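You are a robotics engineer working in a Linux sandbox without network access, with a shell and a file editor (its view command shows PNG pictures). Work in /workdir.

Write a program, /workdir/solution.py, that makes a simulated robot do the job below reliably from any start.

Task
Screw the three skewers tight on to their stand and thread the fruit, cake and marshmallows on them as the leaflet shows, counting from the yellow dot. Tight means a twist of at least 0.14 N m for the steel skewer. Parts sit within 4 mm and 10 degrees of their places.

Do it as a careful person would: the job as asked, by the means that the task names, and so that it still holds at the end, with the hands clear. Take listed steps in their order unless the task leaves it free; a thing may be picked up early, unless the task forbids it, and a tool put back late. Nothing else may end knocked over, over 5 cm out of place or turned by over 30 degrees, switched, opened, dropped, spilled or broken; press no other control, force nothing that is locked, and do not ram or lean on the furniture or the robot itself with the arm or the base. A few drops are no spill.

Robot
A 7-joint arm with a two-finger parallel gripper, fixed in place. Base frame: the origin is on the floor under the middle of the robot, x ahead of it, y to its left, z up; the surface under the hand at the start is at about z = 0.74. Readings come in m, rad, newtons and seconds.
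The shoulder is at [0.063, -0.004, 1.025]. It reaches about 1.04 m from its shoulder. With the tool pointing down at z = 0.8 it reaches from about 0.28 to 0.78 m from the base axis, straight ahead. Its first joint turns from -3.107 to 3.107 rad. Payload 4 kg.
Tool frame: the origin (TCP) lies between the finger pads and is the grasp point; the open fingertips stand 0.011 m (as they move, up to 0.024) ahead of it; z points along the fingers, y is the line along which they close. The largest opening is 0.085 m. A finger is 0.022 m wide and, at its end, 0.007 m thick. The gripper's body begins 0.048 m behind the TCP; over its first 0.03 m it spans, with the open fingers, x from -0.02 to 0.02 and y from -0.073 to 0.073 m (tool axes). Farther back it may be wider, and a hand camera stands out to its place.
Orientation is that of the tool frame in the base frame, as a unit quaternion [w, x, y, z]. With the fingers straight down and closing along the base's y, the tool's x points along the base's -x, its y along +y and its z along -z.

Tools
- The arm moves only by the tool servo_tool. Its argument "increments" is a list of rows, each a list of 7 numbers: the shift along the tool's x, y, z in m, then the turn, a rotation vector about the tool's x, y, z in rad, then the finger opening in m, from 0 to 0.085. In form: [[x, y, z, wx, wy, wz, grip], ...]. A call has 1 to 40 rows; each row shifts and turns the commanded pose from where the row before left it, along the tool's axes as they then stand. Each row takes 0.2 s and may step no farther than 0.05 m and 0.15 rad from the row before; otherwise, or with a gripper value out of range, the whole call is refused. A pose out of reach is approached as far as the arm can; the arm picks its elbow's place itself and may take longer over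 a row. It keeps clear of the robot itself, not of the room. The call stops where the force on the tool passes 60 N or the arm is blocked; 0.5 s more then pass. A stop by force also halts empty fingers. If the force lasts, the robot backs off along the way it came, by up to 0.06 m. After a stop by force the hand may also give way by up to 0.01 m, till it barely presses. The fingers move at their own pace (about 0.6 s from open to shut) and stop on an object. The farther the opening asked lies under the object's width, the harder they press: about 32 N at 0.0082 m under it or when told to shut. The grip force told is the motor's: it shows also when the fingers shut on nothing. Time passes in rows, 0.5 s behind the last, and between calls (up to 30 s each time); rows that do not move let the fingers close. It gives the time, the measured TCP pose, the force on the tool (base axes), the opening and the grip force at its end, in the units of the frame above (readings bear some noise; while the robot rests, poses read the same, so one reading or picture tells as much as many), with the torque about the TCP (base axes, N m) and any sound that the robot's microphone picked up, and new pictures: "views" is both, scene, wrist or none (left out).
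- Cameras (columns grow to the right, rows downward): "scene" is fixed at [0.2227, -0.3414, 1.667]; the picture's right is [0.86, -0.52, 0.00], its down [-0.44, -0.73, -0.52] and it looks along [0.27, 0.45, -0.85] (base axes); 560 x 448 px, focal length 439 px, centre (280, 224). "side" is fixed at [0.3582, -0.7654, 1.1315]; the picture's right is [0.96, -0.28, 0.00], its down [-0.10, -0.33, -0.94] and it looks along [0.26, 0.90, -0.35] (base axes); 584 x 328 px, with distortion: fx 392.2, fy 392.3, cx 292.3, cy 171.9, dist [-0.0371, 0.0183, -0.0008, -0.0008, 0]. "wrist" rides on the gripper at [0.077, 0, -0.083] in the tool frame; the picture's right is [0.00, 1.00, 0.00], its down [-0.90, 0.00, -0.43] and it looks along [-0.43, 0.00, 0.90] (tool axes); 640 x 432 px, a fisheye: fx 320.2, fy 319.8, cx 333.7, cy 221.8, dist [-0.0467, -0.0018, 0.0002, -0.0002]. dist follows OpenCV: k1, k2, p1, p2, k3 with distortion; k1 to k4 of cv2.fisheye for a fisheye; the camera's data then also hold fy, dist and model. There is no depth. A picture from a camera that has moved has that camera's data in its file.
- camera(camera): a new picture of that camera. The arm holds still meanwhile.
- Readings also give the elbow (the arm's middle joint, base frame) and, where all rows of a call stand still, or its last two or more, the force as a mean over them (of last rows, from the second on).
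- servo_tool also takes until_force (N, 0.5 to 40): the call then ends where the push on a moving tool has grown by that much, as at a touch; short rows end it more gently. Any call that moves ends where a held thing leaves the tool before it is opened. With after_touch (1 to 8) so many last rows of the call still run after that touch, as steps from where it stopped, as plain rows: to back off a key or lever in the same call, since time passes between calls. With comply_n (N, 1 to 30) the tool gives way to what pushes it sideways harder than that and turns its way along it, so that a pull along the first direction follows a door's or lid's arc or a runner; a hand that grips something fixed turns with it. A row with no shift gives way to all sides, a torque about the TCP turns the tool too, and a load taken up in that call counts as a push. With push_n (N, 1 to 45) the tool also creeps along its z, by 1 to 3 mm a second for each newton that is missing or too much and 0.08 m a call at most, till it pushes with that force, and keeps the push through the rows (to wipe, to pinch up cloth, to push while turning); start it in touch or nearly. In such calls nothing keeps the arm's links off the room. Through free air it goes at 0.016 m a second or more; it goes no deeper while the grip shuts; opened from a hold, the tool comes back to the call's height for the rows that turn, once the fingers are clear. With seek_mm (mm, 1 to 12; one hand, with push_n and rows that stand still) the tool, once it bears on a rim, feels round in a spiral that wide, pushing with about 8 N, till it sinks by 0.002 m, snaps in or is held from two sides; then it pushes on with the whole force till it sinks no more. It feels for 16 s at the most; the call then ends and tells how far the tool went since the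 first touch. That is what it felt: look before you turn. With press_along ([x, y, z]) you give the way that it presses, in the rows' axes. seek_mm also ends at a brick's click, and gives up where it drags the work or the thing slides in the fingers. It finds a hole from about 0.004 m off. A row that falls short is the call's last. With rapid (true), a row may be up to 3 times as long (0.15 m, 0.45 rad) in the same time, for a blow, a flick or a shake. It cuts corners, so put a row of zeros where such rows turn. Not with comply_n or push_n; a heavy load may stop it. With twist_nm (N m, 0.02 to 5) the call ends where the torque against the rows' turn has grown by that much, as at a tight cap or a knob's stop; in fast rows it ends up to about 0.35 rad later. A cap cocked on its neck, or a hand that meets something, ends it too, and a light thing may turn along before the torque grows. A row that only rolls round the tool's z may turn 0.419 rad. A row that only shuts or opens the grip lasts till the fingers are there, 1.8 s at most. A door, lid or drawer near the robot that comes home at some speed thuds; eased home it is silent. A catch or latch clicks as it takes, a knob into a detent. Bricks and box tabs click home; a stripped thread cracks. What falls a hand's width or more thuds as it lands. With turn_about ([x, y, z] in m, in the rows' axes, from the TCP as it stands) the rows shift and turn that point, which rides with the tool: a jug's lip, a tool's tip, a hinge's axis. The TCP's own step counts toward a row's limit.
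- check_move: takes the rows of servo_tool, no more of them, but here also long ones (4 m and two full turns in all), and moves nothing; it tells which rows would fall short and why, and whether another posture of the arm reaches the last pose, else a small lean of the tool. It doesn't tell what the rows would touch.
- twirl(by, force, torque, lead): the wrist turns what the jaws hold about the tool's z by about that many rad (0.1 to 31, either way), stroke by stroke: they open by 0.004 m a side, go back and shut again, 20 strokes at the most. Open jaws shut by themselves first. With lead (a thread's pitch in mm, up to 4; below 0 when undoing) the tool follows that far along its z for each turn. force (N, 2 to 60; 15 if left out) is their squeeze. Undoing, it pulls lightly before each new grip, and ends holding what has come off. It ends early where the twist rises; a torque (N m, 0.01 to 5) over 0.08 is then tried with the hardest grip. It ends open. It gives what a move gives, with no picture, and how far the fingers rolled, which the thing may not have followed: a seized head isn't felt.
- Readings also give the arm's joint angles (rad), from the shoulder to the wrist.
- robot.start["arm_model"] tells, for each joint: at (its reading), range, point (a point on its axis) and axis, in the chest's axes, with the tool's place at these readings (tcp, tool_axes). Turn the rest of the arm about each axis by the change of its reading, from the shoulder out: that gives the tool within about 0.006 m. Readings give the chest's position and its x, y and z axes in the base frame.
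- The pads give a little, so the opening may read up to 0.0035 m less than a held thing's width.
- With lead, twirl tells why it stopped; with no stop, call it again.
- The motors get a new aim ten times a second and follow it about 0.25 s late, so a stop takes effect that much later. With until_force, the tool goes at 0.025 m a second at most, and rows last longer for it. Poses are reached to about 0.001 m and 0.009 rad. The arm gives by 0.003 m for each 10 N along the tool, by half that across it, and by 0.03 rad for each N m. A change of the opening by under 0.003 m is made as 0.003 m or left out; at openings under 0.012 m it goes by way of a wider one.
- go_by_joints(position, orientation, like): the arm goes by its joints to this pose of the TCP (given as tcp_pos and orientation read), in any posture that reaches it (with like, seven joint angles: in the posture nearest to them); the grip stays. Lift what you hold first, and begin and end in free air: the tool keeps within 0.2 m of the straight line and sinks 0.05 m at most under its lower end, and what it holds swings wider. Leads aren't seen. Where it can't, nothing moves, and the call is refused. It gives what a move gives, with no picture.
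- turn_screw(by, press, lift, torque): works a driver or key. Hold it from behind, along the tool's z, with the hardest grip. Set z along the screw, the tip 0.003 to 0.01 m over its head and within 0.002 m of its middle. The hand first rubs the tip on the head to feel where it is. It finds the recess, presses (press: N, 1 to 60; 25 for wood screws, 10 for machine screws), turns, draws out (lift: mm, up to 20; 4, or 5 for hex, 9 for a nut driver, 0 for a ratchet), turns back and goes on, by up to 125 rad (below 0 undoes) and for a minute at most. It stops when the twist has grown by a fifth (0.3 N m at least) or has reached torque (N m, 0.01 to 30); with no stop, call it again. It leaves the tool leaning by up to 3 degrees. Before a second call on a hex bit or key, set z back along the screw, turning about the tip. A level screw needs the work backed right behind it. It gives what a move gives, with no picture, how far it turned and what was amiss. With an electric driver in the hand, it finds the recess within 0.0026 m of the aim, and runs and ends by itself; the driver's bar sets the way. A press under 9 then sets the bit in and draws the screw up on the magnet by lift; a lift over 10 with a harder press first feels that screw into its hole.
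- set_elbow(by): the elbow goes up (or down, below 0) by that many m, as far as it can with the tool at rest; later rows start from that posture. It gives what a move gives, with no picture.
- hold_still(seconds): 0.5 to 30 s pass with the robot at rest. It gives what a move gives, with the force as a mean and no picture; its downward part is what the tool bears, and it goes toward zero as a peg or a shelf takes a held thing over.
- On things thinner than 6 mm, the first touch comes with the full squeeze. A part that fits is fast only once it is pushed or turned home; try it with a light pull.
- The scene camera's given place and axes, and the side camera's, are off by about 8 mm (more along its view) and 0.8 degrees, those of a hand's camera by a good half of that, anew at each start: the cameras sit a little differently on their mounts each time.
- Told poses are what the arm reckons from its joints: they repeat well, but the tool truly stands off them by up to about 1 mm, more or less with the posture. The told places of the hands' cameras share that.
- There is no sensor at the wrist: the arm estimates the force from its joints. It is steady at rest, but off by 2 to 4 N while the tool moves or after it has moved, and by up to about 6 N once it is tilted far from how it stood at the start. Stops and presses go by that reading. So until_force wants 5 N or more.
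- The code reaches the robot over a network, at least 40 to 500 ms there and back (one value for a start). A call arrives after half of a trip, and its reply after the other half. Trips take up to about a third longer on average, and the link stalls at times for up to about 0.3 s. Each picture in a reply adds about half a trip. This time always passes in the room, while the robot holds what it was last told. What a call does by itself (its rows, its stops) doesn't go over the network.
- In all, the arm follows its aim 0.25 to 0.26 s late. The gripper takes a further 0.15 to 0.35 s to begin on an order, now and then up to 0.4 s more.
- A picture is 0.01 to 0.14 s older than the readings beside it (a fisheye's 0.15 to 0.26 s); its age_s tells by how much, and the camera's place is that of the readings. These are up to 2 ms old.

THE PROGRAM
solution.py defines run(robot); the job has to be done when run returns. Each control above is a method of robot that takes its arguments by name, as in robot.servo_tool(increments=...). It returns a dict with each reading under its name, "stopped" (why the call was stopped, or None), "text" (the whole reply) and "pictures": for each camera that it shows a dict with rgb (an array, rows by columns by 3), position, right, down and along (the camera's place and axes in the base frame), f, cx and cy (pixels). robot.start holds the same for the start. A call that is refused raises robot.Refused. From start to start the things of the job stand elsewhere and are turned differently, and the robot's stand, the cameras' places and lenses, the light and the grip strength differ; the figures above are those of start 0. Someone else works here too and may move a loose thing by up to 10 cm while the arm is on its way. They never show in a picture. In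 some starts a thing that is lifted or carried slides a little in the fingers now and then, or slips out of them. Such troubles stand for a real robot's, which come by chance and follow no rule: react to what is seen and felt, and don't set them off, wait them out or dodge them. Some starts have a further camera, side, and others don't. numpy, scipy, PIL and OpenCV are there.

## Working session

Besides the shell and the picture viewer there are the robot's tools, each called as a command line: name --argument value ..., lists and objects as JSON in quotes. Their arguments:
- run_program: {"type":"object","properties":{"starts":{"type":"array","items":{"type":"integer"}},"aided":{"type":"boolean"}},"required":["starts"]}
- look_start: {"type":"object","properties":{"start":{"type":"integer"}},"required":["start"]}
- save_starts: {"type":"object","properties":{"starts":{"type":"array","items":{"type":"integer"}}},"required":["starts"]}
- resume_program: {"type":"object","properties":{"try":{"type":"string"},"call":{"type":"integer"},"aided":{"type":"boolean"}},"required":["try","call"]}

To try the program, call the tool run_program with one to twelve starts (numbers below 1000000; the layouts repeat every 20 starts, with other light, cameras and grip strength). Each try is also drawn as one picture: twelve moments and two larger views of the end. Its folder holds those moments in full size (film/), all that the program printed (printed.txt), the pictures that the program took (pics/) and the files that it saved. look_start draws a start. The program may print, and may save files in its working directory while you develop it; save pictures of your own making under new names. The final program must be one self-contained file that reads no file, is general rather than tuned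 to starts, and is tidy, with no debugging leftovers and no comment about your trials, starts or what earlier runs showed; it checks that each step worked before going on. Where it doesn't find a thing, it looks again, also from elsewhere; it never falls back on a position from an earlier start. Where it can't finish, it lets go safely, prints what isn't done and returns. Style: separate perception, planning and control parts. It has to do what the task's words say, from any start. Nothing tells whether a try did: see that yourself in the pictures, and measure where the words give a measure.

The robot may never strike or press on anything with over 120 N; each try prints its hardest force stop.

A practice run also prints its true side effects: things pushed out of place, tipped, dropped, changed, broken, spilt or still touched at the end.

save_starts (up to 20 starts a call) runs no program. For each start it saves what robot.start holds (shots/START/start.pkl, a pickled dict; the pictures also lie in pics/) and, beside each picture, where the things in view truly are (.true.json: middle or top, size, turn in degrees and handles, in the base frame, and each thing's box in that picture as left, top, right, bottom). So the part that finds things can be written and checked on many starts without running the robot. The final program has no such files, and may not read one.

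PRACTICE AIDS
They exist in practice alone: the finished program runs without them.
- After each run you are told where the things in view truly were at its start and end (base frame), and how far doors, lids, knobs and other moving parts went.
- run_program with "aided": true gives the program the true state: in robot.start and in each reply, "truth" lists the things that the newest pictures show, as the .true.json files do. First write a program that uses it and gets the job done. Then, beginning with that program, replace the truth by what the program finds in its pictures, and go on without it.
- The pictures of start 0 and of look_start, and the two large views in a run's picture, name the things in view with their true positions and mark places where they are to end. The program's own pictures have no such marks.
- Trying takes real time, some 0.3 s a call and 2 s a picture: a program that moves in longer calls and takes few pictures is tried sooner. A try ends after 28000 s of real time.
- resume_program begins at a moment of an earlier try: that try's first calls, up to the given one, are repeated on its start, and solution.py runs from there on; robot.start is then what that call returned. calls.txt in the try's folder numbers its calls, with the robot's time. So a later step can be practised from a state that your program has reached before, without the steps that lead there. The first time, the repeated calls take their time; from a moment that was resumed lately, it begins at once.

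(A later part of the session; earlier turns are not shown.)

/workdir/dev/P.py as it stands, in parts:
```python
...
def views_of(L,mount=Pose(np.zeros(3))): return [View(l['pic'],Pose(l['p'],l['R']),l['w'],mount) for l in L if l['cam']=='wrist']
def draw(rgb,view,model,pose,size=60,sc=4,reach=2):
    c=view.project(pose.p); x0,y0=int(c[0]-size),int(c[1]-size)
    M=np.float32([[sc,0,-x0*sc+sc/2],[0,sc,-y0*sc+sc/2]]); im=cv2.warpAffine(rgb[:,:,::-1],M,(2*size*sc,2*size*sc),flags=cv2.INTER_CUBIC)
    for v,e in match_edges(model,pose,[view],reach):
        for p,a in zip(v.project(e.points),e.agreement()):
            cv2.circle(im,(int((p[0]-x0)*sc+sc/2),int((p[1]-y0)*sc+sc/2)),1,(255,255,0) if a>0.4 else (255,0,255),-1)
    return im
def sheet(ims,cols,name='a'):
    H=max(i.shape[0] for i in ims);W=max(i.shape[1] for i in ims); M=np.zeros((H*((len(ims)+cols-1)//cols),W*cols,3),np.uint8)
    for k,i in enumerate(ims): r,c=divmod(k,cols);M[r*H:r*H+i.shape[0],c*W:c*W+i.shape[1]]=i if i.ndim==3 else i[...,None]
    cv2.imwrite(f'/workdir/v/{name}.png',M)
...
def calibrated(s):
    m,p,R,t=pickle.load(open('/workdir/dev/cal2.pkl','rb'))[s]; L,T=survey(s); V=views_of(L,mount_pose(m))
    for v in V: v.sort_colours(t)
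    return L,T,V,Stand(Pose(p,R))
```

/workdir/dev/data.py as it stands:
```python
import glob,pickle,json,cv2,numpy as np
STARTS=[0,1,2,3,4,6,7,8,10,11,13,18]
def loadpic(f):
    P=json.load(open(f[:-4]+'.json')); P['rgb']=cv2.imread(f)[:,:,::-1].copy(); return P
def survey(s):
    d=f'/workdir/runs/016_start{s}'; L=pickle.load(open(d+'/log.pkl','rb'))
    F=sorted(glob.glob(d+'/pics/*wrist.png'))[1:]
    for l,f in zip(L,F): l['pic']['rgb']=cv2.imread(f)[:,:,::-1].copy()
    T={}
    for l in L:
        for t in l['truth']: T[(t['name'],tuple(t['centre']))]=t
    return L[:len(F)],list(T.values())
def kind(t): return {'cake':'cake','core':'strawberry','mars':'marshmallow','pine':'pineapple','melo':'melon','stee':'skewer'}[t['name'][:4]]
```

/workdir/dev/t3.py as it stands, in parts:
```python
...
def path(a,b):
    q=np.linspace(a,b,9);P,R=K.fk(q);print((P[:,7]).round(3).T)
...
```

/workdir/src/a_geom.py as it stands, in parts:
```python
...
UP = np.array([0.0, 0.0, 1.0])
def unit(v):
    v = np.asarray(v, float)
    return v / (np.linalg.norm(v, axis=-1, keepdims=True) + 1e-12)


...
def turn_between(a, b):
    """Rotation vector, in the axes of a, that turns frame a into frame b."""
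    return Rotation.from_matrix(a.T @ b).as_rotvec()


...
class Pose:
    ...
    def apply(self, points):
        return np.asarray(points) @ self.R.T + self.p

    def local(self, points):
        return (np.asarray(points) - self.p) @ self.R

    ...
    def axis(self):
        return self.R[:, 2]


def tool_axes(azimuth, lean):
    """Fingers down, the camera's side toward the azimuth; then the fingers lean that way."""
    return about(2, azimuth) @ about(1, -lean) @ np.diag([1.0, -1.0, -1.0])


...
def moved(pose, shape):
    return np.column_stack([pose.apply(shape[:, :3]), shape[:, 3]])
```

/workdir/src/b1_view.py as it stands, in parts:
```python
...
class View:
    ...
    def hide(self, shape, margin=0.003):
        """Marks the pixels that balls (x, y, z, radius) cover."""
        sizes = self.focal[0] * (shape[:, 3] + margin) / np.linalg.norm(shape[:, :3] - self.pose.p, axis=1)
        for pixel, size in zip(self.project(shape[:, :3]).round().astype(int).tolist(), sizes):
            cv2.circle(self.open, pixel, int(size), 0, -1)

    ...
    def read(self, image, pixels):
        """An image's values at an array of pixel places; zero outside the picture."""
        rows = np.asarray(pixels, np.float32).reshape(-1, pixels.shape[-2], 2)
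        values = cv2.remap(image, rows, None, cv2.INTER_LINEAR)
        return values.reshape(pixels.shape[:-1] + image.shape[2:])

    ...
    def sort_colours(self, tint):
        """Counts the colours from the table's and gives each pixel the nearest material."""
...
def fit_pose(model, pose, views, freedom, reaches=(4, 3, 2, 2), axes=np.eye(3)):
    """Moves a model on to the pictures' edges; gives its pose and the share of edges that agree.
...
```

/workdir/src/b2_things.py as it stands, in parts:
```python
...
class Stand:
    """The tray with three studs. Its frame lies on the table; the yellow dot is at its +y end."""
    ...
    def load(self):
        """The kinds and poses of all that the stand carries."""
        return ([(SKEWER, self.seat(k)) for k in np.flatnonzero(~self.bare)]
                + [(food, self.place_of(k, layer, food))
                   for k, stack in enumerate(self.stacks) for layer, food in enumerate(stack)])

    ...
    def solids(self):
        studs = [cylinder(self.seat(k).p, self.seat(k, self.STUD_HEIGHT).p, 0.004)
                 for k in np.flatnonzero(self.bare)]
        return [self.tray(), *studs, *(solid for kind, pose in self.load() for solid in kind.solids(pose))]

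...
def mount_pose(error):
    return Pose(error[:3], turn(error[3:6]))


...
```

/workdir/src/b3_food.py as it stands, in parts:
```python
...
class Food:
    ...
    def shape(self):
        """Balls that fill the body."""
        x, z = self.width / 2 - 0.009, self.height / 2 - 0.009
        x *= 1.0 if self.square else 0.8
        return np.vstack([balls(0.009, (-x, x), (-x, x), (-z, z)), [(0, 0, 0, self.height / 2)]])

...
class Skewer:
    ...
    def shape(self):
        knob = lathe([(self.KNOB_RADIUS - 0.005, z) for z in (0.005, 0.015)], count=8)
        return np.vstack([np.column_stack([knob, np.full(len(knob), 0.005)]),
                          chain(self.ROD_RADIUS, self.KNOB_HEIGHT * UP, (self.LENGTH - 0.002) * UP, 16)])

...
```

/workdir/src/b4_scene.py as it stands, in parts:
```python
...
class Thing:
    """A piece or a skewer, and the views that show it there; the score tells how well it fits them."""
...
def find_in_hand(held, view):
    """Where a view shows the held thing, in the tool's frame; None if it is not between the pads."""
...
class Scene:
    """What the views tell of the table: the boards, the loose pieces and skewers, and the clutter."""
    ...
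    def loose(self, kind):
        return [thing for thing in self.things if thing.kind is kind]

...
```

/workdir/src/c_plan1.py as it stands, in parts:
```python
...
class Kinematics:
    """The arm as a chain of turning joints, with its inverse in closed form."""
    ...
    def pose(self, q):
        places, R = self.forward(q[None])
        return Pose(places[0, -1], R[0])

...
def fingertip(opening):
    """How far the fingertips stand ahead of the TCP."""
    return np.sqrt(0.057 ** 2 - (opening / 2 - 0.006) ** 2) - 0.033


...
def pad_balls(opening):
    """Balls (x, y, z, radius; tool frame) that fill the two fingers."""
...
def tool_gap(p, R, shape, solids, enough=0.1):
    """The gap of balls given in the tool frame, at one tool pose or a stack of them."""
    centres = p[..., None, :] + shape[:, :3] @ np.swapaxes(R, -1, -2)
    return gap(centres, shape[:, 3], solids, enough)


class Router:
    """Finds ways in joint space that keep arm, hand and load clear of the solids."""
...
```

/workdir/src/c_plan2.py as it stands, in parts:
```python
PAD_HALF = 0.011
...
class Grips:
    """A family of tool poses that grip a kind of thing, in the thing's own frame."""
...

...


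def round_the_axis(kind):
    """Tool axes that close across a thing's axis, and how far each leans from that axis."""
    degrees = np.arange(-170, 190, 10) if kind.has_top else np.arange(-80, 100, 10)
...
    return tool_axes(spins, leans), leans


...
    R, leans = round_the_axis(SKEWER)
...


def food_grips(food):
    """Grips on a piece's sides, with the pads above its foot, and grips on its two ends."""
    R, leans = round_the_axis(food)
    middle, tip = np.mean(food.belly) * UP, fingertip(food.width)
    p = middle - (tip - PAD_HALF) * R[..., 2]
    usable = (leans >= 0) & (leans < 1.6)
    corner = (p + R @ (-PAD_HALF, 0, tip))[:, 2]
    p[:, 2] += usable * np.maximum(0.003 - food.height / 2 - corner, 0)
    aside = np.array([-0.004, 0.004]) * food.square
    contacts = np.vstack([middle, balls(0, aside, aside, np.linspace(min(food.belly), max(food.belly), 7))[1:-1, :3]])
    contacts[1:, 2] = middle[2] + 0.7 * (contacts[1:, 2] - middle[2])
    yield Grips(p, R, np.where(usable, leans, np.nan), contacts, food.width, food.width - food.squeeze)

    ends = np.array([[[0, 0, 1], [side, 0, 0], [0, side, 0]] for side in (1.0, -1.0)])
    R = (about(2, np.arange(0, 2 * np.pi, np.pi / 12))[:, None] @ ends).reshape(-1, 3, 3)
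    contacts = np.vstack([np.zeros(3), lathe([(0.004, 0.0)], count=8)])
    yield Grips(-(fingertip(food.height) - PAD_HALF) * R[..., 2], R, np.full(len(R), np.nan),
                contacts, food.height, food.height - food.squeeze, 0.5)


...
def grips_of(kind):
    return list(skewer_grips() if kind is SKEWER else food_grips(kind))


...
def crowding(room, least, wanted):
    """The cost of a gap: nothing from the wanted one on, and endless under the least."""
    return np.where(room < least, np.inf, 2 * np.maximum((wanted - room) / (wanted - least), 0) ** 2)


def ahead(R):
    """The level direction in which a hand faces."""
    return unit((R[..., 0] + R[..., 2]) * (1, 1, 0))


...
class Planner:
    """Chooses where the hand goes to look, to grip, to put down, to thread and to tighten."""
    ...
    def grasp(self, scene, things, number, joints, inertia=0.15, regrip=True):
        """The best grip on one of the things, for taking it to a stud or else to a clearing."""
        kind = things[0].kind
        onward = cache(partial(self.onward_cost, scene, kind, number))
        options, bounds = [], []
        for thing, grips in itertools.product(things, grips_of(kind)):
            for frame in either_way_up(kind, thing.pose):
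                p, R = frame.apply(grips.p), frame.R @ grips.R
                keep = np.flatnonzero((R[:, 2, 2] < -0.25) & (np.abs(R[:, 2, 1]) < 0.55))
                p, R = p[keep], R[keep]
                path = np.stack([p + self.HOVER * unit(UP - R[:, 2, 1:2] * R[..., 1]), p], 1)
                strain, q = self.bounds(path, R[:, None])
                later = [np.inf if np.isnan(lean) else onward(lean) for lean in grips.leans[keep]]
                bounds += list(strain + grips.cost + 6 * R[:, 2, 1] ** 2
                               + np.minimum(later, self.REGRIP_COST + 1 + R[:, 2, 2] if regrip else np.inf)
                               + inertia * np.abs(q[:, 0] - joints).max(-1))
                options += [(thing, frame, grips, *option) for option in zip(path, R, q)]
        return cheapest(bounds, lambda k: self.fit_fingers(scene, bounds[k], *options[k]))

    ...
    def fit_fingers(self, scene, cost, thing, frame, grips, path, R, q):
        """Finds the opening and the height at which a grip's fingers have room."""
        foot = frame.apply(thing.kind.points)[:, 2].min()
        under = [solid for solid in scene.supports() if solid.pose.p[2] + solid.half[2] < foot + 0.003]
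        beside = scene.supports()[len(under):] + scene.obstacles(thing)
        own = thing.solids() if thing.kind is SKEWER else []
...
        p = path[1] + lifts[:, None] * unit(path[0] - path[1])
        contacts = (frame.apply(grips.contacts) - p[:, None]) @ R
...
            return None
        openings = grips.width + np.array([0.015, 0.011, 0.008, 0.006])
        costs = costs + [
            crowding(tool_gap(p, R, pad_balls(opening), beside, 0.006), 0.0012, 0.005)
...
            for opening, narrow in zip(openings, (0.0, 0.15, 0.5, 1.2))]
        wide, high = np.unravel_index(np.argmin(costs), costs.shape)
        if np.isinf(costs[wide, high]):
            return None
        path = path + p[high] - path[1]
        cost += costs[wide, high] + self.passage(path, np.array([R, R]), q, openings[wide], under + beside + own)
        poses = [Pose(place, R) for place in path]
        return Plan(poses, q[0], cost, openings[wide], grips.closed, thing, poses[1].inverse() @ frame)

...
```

View /workdir/v/a.png

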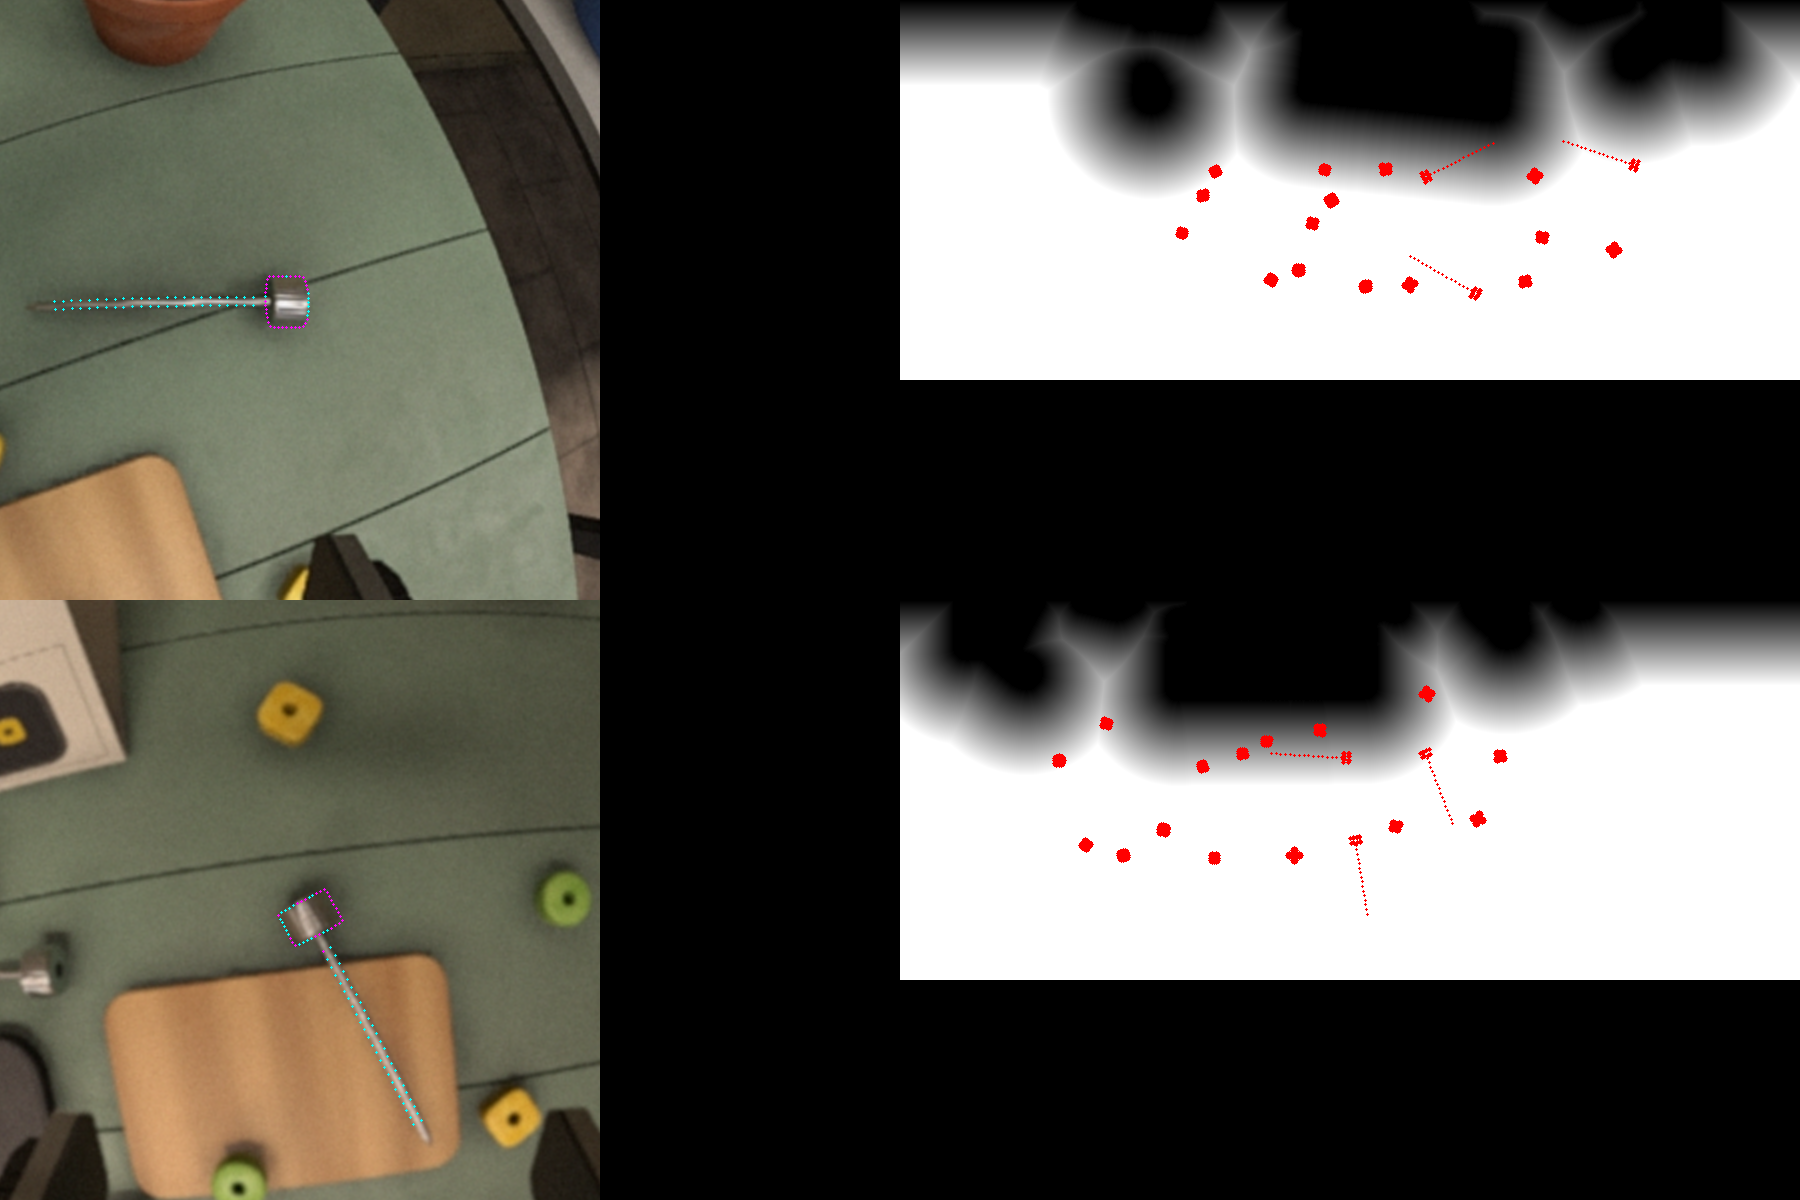

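```bash
cd /workdir; python3 - <<'EOF'
import re
s=open('src/c_plan2.py').read()
s=s.replace('''def spins_of(kind):
    return np.arange(0, 2 * np.pi, np.pi / 2 if kind.square else np.pi / 12)
''','''def spins_of(kind, step=np.pi / 12):
    return np.arange(0, 2 * np.pi, np.pi / 2 if kind.square else step)
''')
s=s.replace('''    spins, leans = (grid.ravel() for grid in np.meshgrid(spins_of(kind), np.radians(degrees)))
''','''    spins, leans = (grid.ravel() for grid in np.meshgrid(spins_of(kind, np.pi / 24), np.radians(degrees)))
''')
a=s.index('def rod_grips'); b=s.index('def food_grips')
s=s[:a]+'''def skewer_grips():
    """Grips across a skewer's rod or knob; only those on the rod next to the knob can set it on a stud."""
    R, leans = round_the_axis(SKEWER)
    for station in (0.039, 0.010, 0.060, 0.085, 0.110):
        width = 2 * (SKEWER.ROD_RADIUS if station > SKEWER.KNOB_HEIGHT else SKEWER.KNOB_RADIUS)
        usable = (station == 0.039) & (leans > 1.0) & (leans < 1.6)
        yield Grips(station * UP - (fingertip(width) - 0.0055) * R[..., 2], R, np.where(usable, leans, np.nan),
                    station * UP[None], width, 0.0, 25 * abs(station - 0.03) - 0.2)


'''+s[b:]
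s=s.replace('list(rod_grips() if','list(skewer_grips() if')
s=s.replace('(np.abs(R[:, 2, 1]) < 0.4))','(np.abs(R[:, 2, 1]) < 0.55))')
a=s.index('        own = thing.solids() if thing.kind is SKEWER'); b=s.index('        wide, high = np.unravel_index')
s=s[:a]+'''        own = thing.solids() if thing.kind is SKEWER else []
        lifts = np.arange(0, 0.011, 0.0005)
        p = path[1] + lifts[:, None] * unit(path[0] - path[1])
        contacts = (frame.apply(grips.contacts) - p[:, None]) @ R
        depth = np.minimum(fingertip(grips.width) - contacts[..., 2], PAD_HALF - np.abs(contacts[..., 0]))
        costs = crowding(depth.max(1), 0.0015, 0.003) + 250 * np.maximum(0.005 - depth[:, 0], 0) + 30 * lifts
        costs += crowding(tool_gap(p, R, pad_balls(grips.width), under, 0.003), 0.0005, 0.0028)
        if grips.width < SKEWER.KNOB_RADIUS:
            costs += crowding(tool_gap(p, R, pad_balls(grips.width), own[:1], 0.003), 0.0015, 0.0028)
        if np.isinf(costs).all():
            return None
        openings = grips.width + np.array([0.015, 0.011, 0.008, 0.006])
        costs = costs + [
            crowding(tool_gap(p, R, pad_balls(opening), beside, 0.006), 0.0012, 0.005)
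            + crowding(tool_gap(p, R, pad_balls(opening), under, 0.003), 0.0005, 0.0016) + narrow
            for opening, narrow in zip(openings, (0.0, 0.15, 0.5, 1.2))]
'''+s[b:]
open('src/c_plan2.py','w').write(s)
EOF
cat > dev/t20.py <<'EOF'
exec(open('/workdir/dev/P.py').read())
import time
def desc(pl):
    R=pl.poses[-1].R; return 'az%4.0f lean%3.0f roll%3.0f cost %.1f op%.0f'%(np.degrees(np.arctan2(*ahead(R)[1::-1])),np.degrees(np.arccos(-R[2,2])),np.degrees(np.arcsin(R[2,1])),pl.cost,pl.opening*1000)
for s,p in [(1,(0.706,-0.579)),(4,(0.742,-0.148)),(10,(0.7,-0.59)),(3,(0.79,-0.21))]:
    L,T,V,st=calibrated(s); sc=Scene(st,V[:8],{k:3 for k in [SKEWER,*FOODS.values()]})
    kin=Kinematics(pickle.load(open(f'/workdir/shots/{s}/start.pkl','rb'))); P=Planner(Router(kin)); q=kin.readings
    t=min(sc.loose(SKEWER),key=lambda t:np.linalg.norm(t.pose.p[:2]-p)); t0=time.time()
    g=P.grasp(sc,[t],2,q); print(s,t.pose.p.round(3),t.pose.axis.round(2),g and desc(g),g and t.pose.local(g.poses[1].apply(0.018*UP)).round(3),round(time.time()-t0,1))
R=[]
for s in range(20):
    for f in glob.glob(f'/workdir/shots/{s}/pics/*scene*.true.json')[:1]:
        T=json.load(open(f)); T=T if isinstance(T,list) else T.get('things',T)
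        R+=[(round(np.hypot(*t['centre'][:2]),3),s,t['name'][:6],np.round(t['centre'][:2],2).tolist()) for t in T]
print(sorted(R)[::-1][:14])
EOF
python3 dev/t20.py
```

```text
1 [ 0.706 -0.579  0.756] [ 0.32  0.94 -0.09] az  26 lean 34 roll 22 cost 3.3 op13 [ 0.003 -0.001  0.039] 0.2
4 [ 0.742 -0.148  0.755] [-0.93 -0.36 -0.01] az  21 lean 11 roll  0 cost 5.6 op45 [-0.   -0.    0.01] 0.5
10 [ 0.696 -0.586  0.757] [ 0.79 -0.61 -0.01] az -38 lean 40 roll  0 cost 6.0 op45 [-0.    0.    0.01] 0.1
3 [ 0.786 -0.207  0.754] [ 0.13 -0.98 -0.13] az  85 lean 15 roll  7 cost 6.5 op45 [0.   0.   0.01] 0.3
[(np.float64(0.979), 10, 'steel ', [0.75, -0.63]), (np.float64(0.945), 2, 'marshm', [0.75, 0.57]), (np.float64(0.933), 17, 'cake c', [0.77, 0.53]), (np.float64(0.93), 4, 'cake c', [0.79, 0.48]), (np.float64(0.926), 18, 'marshm', [0.68, 0.63]), (np.float64(0.925), 6, 'cake c', [0.78, 0.5]), (np.float64(0.924), 4, 'cored ', [0.72, 0.58]), (np.float64(0.919), 19, 'marshm', [0.74, 0.54]), (np.float64(0.919), 2, 'cored ', [0.64, 0.66]), (np.float64(0.899), 5, 'cored ', [0.75, 0.5]), (np.float64(0.896), 6, 'cored ', [0.71, 0.55]), (np.float64(0.89), 10, 'melon ', [0.77, -0.44]), (np.float64(0.889), 16, 'marshm', [0.73, 0.5]), (np.float64(0.876), 8, 'pineap', [0.77, -0.42])]
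```

```bash
cd /workdir; grep -v '^go' runs/015_start0/printed.txt | cut -c1-170 | head -40; cat runs/010_start0/printed.txt | cut -c1-420 | head -30; ls runs; python3 - <<'EOF'
import pickle,glob,json,numpy as np
S={}
for s in range(20):
    for f in glob.glob(f'/workdir/shots/{s}/pics/*scene*.true.json')[:1]:
        T=json.load(open(f)); T=T if isinstance(T,list) else T.get('things',T)
        for t in T: S.setdefault(t['name'][:6],set()).add(tuple(t['size']))
for k,v in S.items(): print(k,sorted(v)[:8])
EOF
```

```text
pine off [-0.0068  0.      0.0177] (0.0307, 2.0, [2.4, -0.1, 3.2], None)
(0.0307, 2.0, [2.5, -0.1, 3.3], None)
lifted (0.0307, 1.7, [3.2, 0.6, 1.1], None)
[0.722, -0.045, 0.829] -49.0 0 [-0.0072  0.0005  0.0176]
[0.516, 0.15, 0.949] -89.0 0 [-0.007  -0.0001  0.0178]
down (0.0307, 2.1, [0.7, -0.5, 1.3], None)
[0.586, 0.15, 0.788] -88.0 1 [-0.0081  0.0006  0.0169]
1.5] | wrist_torque: [0.06, 0.5, 0.27] | grip_width: 0.0456 | gripper_force: 0.0
END [0.586, 0.15, 0.786] -88.0 0 [0.776, 0.796]
cake off [-0.0038 -0.      0.0165] (0.0271, 1.7, [0.3, -1.0, 0.8], None)
(0.0271, 1.6, [0.3, -1.0, 0.9], None)
lifted (0.0271, 1.3, [-0.6, -0.8, -0.8], None)
[0.498, 0.256, 0.832] 129.0 0 [-0.0038  0.0004  0.0177]
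[0.516, 0.149, 0.949] -179.0 0 [-0.0047  0.0006  0.0171]
down (0.0269, 1.2, [0.0, 0.0, 1.5], None)
[0.585, 0.151, 0.817] -175.0 0 [-0.0055 -0.0001  0.0165]
1.6] | wrist_torque: [0.1, 0.41, 0.17] | grip_width: 0.0449 | gripper_force: 0.1
END [0.585, 0.15, 0.809] -173.0 0 [0.796, 0.822]
melon off [-0.0037 -0.      0.0185] (0.0307, 2.1, [0.3, -1.3, 1.2], None)
(0.0307, 2.0, [0.2, -1.3, 1.3], None)
lifted (0.0307, 1.7, [0.4, -1.3, 0.0], None)
[0.491, -0.124, 0.831] 59.0 0 [-0.0044 -0.0003  0.0186]
[0.516, 0.15, 0.95] 77.0 0 [-0.0035  0.0004  0.018 ]
down (0.0305, 1.1, [1.6, 0.0, 1.5], None)
[0.586, 0.15, 0.834] 74.0 0 [-0.0043  0.0001  0.018 ]
49] | wrist_torque: [0.13, 0.52, -0.1] | grip_width: 0.0451 | gripper_force: 0.0
END [0.586, 0.15, 0.833] 74.0 0 [0.822, 0.844]
marsh off [-0.0027  0.      0.0167] (0.0281, 1.1, [2.6, 0.3, 1.7], None)
(0.0281, 1.0, [2.6, 0.3, 1.8], None)
lifted (0.0281, 1.1, [2.2, -0.1, 0.7], None)
[0.761, 0.424, 0.833] -11.0 0 [-0.0039 -0.0005  0.0162]
[0.515, 0.15, 0.95] -41.0 0 [-0.0036 -0.0003  0.0157]
down (0.0281, 0.3, [0.6, -0.3, 2.9], None)
[0.586, 0.149, 0.857] -41.0 0 [-0.005   0.0009  0.0174]
49] | wrist_torque: [0.12, 0.26, 0.15] | grip_width: 0.0449 | gripper_force: 0.0
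END [0.586, 0.149, 0.857] -41.0 0 [0.844, 0.87]
straw off [-0.0022  0.      0.0159] (0.03, 0.8, [1.1, 0.4, 1.4], None)
(0.03, 0.5, [1.2, 0.4, 1.4], None)
lifted (0.03, 1.5, [1.4, -0.4, -0.5], None)
[0.699, 0.253, 0.833] -166.0 0 [-0.002  -0.0001  0.017 ]
go [0.744 0.044 0.85 ] strain 1.25 [0.27 1.25 0.   0.42 0.46 1.61 0.8 ] 5.4 [-0.0001 -0.0002  0.0006] None
t: 9.3 | tcp_pos: [0.7433, 0.0437, 0.7695] | force: [-0.3, -1.1, 0.2] | wrist_torque: [0.17, -0.06, 0.16] | grip_width: 0.0185 | gripper_force: 0.1
t: 12.3 | tcp_pos: [0.7434, 0.0438, 0.7702] | force: [-0.6, -0.7, 0.7] | mean force: [-0.51, -0.73, 0.74] | wrist_torque: [0.16, -0.06, 0.13] | grip_width: 0.0048 | gripper_force: 29.6
t: 14.8 | tcp_pos: [0.7139, 0.0445, 0.9196] | force: [-1.1, -0.1, -1.9] | wrist_torque: [0.0, -0.04, 0.0] | grip_width: 0.0048 | gripper_force: 29.5
go [0.569 0.159 0.912] strain 0.41 [ 0.88  0.82  0.    1.95 -1.61 -1.21  0.39] 27.8 [ 0.0003 -0.0001  0.0005] None
  slide: stopped in row 6: the force on the tool changed by as much as was asked; the commanded pose now lies on the row's line, as far along as the tool got
0.0 0.0 [-0.0005 -0.0003  0.0009] [-0.5, -0.5, 2.1]
  slide: stopped in row 10: the force on the tool changed by as much as was asked; the commanded pose now lies on the row's line, as far along as the tool got
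0.002 0 [ 0.001   0.0016 -0.0061] [-2.1, -0.2, 1.4]
  slide: stopped in row 6: the force on the tool changed by as much as was asked; the commanded pose now lies on the row's line, as far along as the tool got
-0.002 0 [-0.0015 -0.      0.0011] [0.3, -0.9, 1.0]
  slide: stopped in row 9: the force on the tool changed by as much as was asked; the commanded pose now lies on the row's line, as far along as the tool got
0 0.002 [ 0.0008  0.0016 -0.0059] [1.7, -2.1, 1.9]
  slide: stopped in row 7: the force on the tool changed by as much as was asked; the commanded pose now lies on the row's line, as far along as the tool got
0 -0.002 [-0.0002 -0.002   0.0013] [0.2, -0.8, 2.3]
  slide: stopped in row 6: the force on the tool changed by as much as was asked; the commanded pose now lies on the row's line, as far along as the tool got
0.004 0 [ 0.0041 -0.0001  0.0016] [-0.6, -0.6, 1.0]
  slide: stopped in row 6: the force on the tool changed by as much as was asked; the commanded pose now lies on the row's line, as far along as the tool got
-0.004 0 [-0.0037 -0.      0.0014] [-0.2, -0.2, 1.4]
  slide: stopped in row 7: the force on the tool changed by as much as was asked; the commanded pose now lies on the row's line, as far along as the tool got
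0 0.004 [-0.0008  0.0036  0.0002] [0.8, -2.8, -0.3]
  slide: stopped in row 6: the force on the tool changed by as much as was asked; the commanded pose now lies on the row's line, as far along as the tool got
0 -0.004 [-0.0001 -0.004   0.0012] [0.3, -0.4, 0.8]
  slide: stopped in row 7: the force on the tool changed by as much as was asked; the commanded pose now lies on the row's line, as far along as the tool got
0 0 [-0.0002  0.0009 -0.0006] [0.3, -1.0, -1.9]
002_start0
003_start0
004_start20
005_start40
006_start40
007_start0
008_start0
009_start0
010_start0
011_start0
012_start0
013_start0
014_start0
015_start0
016_start0
016_start1
016_start10
016_start11
016_start13
016_start18
016_start2
016_start3
016_start4
016_start6
016_start7
016_start8
cake c [(0.028, 0.028, 0.026)]
cored  [(0.031, 0.031, 0.028)]
marshm [(0.029, 0.029, 0.026)]
pineap [(0.031, 0.031, 0.02)]
melon  [(0.032, 0.032, 0.022)]
steel  [(0.03, 0.03, 0.162)]
```

```bash
cd /workdir; cat > dev/t21.py <<'EOF'
exec(open('/workdir/dev/P.py').read())
import time
m,p,R,t=pickle.load(open('/workdir/dev/cal2.pkl','rb'))[0]
L=[l for l in pickle.load(open('/workdir/runs/015_start0/log.pkl','rb')) if l['cam']=='wrist']
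V=views_of(L,mount_pose(m)); print(len(V))
for v in V: v.sort_colours(t)
ims=[]
st=Stand(Pose(p,R)); st.bare[0]=False
for i,(name,lean) in enumerate([('pineapple',50),('cake',40),('melon',30),('marshmallow',30),('strawberry',30)]):
    f=FOODS[name]; held=Thing(f,Pose(np.array([-0.003,0,0.015]),tool_axes(0,np.radians(lean)).T))
    for j in (1,3,4,5):
        v=V[9*i+j]; t0=time.time(); h=find_in_hand(held,v)
        T=[x for x in L[9*i+j]['truth'] if kind(x)==name]; tr=min((v.tool.local(x['centre']) for x in T),key=np.linalg.norm) if T else None
        print(name,j,None if h is None else ((h.pose.p*1000).round(1),np.degrees(turn_between(held.pose.R,h.pose.R)).round(1),round(h.score,2)),None if tr is None else (tr*1000).round(1),round(time.time()-t0,2))
        if h and j in (1,5): ims.append(draw(L[9*i+j]['pic']['rgb'],v,f,v.tool@h.pose,size=70,sc=3))
        if j==4:
            v.hide(moved(v.tool@h.pose,f.shape())); s2=Stand(st.pose); s2.bare=st.bare; s2.stacks=st.stacks
            ps,ag=fit_pose(s2,s2.pose,[v],(0.003,0.003,1e-4,1e-4,1e-4,0.012),(6,4,3,2,2)); print('   stand',((ps.p-st.pose.p)*1000).round(1),np.degrees(turn_between(st.pose.R,ps.R)).round(2),round(ag,2))
    st.stacks[0].append(f)
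sheet(ims,5)
EOF
python3 dev/t21.py
```

```text
45
pineapple 1 (array([-4.7,  0.6, 14.9]), array([ 0.1,  2.1, -0. ]), np.float64(1.02)) [-6.7  0.9 17.7] 0.01
pineapple 3 (array([-5.5, -0.1, 15.5]), array([-0.4, -0.6, -0.1]), np.float64(0.87)) [-7.2  0.5 17.6] 0.01
pineapple 4 (array([-5.2,  0.8, 16.4]), array([ 0.5, -1.1, -0.1]), np.float64(0.97)) [-7.  -0.1 17.8] 0.01
   stand [ 0.5 -0.1  0. ] [-0.   -0.   -0.02] 0.52
pineapple 5 (array([-4.8,  0.8, 16.2]), array([ 0.3, -0.8, -0.1]), np.float64(0.82)) [-7.7 -0.1 18.4] 0.01
cake 1 (array([-2.7,  1.1, 15.6]), array([0.7, 1.7, 0.1]), np.float64(0.99)) [-3.8  0.4 16.8] 0.01
cake 3 (array([-2.9,  1. , 16.1]), array([1. , 2. , 0.1]), np.float64(0.98)) [-4.4 -0.2 17.2] 0.01
cake 4 (array([-9. ,  0.5, 22.1]), array([ 0.1, 12.5,  0. ]), np.float64(0.86)) [-4.7 -0.4 17.1] 0.05
   stand [0.1 0.2 0. ] [-0.   -0.   -0.06] 0.53
cake 5 (array([-8.3, -0.1, 24. ]), array([ -0.1, -16.5,   0. ]), np.float64(0.76)) [-4.   0.5 16.6] 0.05
melon 1 (array([-0.3,  1.7, 15.2]), array([ 0.1, -0.4,  0. ]), np.float64(0.97)) [-3.6  0.8 18.3] 0.01
melon 3 (array([-6.7,  0.8, 22.4]), array([ 0.3, -6. ,  0. ]), np.float64(0.79)) [-4.4 -0.3 18.6] 0.05
melon 4 (array([-6.7,  0.8, 22.5]), array([ 0.2, -5.2,  0.1]), np.float64(0.9)) [-4.   0.4 18.8] 0.05
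   stand [0.1 0.1 0. ] [-0.   -0.    0.01] 0.58
melon 5 (array([-7.3,  0.8, 22.2]), array([ 0. , -2.3, -0. ]), np.float64(0.83)) [-3.8 -0.2 18.8] 0.05
marshmallow 1 (array([-2.7,  0.1, 15.2]), array([-0.2, -0.8,  0. ]), np.float64(1.05)) [-3.5 -0.1 16.1] 0.01
marshmallow 3 (array([-3.6, -0. , 16.3]), array([ 0.5, -0.4,  0. ]), np.float64(0.94)) [-3.9 -0.5 16.2] 0.01
marshmallow 4 (array([-3.4,  0.5, 16.6]), array([-0.2, -1.2, -0.1]), np.float64(0.96)) [-3.6 -0.3 15.7] 0.01
   stand [0.1 0.1 0. ] [-0.   -0.    0.02] 0.63
marshmallow 5 (array([-4.1,  0.3, 16.3]), array([0. , 2.5, 0. ]), np.float64(0.78)) [-2.7  0.2 16.3] 0.01
strawberry 1 (array([-1.4,  1.1, 15.1]), array([-0.9, -2.6, -0. ]), np.float64(1.08)) [-2.5  0.5 16.4] 0.01
strawberry 3 (array([-2. ,  0.7, 16.8]), array([-0.2, -1.7, -0.1]), np.float64(1.04)) [-2.  -0.1 17. ] 0.01
strawberry 4 (array([-2.3,  0.5, 16.7]), array([-0.4, -1.4,  0.1]), np.float64(1.02)) [-2.3 -0.2 16. ] 0.01
   stand [0.4 0.2 0. ] [-0.   -0.   -0.06] 0.61
strawberry 5 (array([-2.6,  1. , 16.9]), array([-0.2, -3.5, -0. ]), np.float64(1.04)) [-2.3  0.4 16.3] 0.01
```

View /workdir/v/a.png

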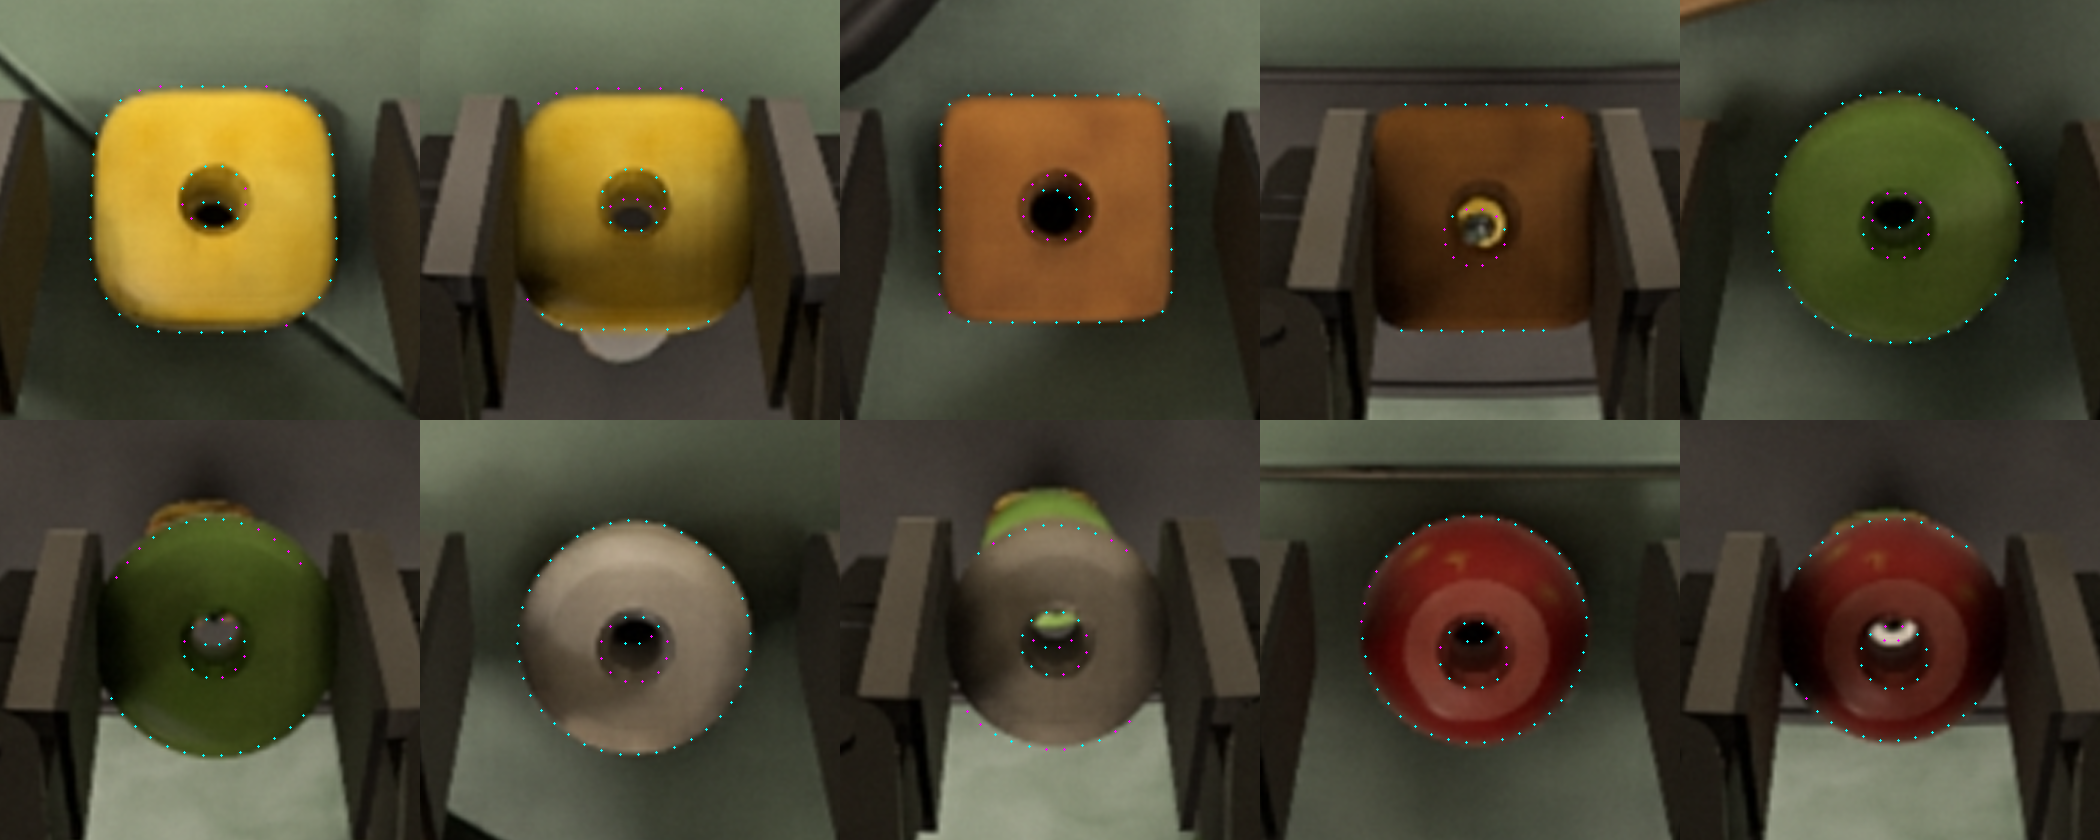

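```bash
cd /workdir; grep -n "Stand.find\|Chart(" dev/t1[0-7].py | head; grep -h -i "rolled\|stroke" runs/01[1-4]_start0/printed.txt | cut -c1-700 | head -6; grep -h "twist" runs/014_start0/printed.txt | cut -c1-260; python3 - <<'EOF'
import pickle
s=pickle.load(open('/workdir/shots/0/start.pkl','rb')); print(s.keys())
EOF
head -5 runs/015_start0/calls.txt; ls runs/015_start0 runs/015_start0/pics | head -20
```

```text
dev/t14.py:5:    L,T,V,st=calibrated(s); ch=Chart(V[:8],0.752)
t: 132.6 | tcp_pos: [0.5857, 0.1502, 0.8929] | force: [0.7, -0.1, 0.9] | mean force: [0.74, -0.06, 0.36] | wrist_torque: [0.03, 0.29, -0.06] | grip_width: 0.0127 | gripper_force: 0.0 | fingers rolled: 15.882 | strokes: 6
['stopped', 'text', 't', 'tcp_pos', 'orientation', 'force', 'mean force', 'wrist_torque', 'grip_width', 'gripper_force', 'joint angles', 'elbow', 'chest position', 'chest axes', 'fingers rolled', 'strokes', 'truth', 'pictures']
t: 193.7 | tcp_pos: [0.5865, 0.1508, 0.8929] | force: [1.6, 0.6, 0.1] | mean force: [1.87, -0.05, 0.05] | wrist_torque: [-0.04, 0.42, -0.13] | grip_width: 0.0127 | gripper_force: 0.1 | fingers rolled: 12.566 | strokes: 5
['stopped', 'text', 't', 'tcp_pos', 'orientation', 'force', 'mean force', 'wrist_torque', 'grip_width', 'gripper_force', 'joint angles', 'elbow', 'chest position', 'chest axes', 'fingers rolled', 'strokes', 'truth', 'pictures']
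free twist az -51.5 [0.5765, 0.1603, 0.7825] [0.15, 0.14, 0.07] [-0.4, -1.2, -0.8] 0.0449 0.1 [] 
twist az -39.0 [0.5741, 0.1589, 0.7834] [0.04, 0.0, 0.02] [0.2, 0.3, -0.4] 0.0288 30.3 [([0.586, 0.15, 0.837], -175.0)] stopped in row 14: the torque grew by the amount asked; the commanded 
twist az -20.6 [0.5721, 0.155, 0.7831] [0.25, 0.28, 0.05] [1.9, -0.5, 0.7] 0.0295 31.9 [([0.586, 0.15, 0.837], -178.0)] stopped in row 3: the torque grew by the amount asked; the commanded p
twist az -23.0 [0.5724, 0.1558, 0.7829] [0.24, 0.17, -0.05] [0.5, -1.0, 2.3] 0.0293 31.9 [([0.586, 0.15, 0.837], 176.0)] stopped in row 5: the torque grew by the amount asked; the commanded p
dict_keys(['stopped', 'text', 't', 'tcp_pos', 'orientation', 'force', 'wrist_torque', 'grip_width', 'gripper_force', 'joint angles', 'elbow', 'chest position', 'chest axes', 'pictures', 'arm_model'])
1 5.4 s go_by_joints
2 7.4 s servo_tool
3 9.3 s servo_tool
4 10.8 s servo_tool
5 12.3 s hold_still
runs/015_start0:
calls.txt
film
film.png
log.pkl
pics
printed.txt
solution.py

runs/015_start0/pics:
109_wrist.json
109_wrist.png
111_wrist.json
111_wrist.png
115_wrist.json
115_wrist.png
117_wrist.json
117_wrist.png
118_side.json
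118_side.png
```

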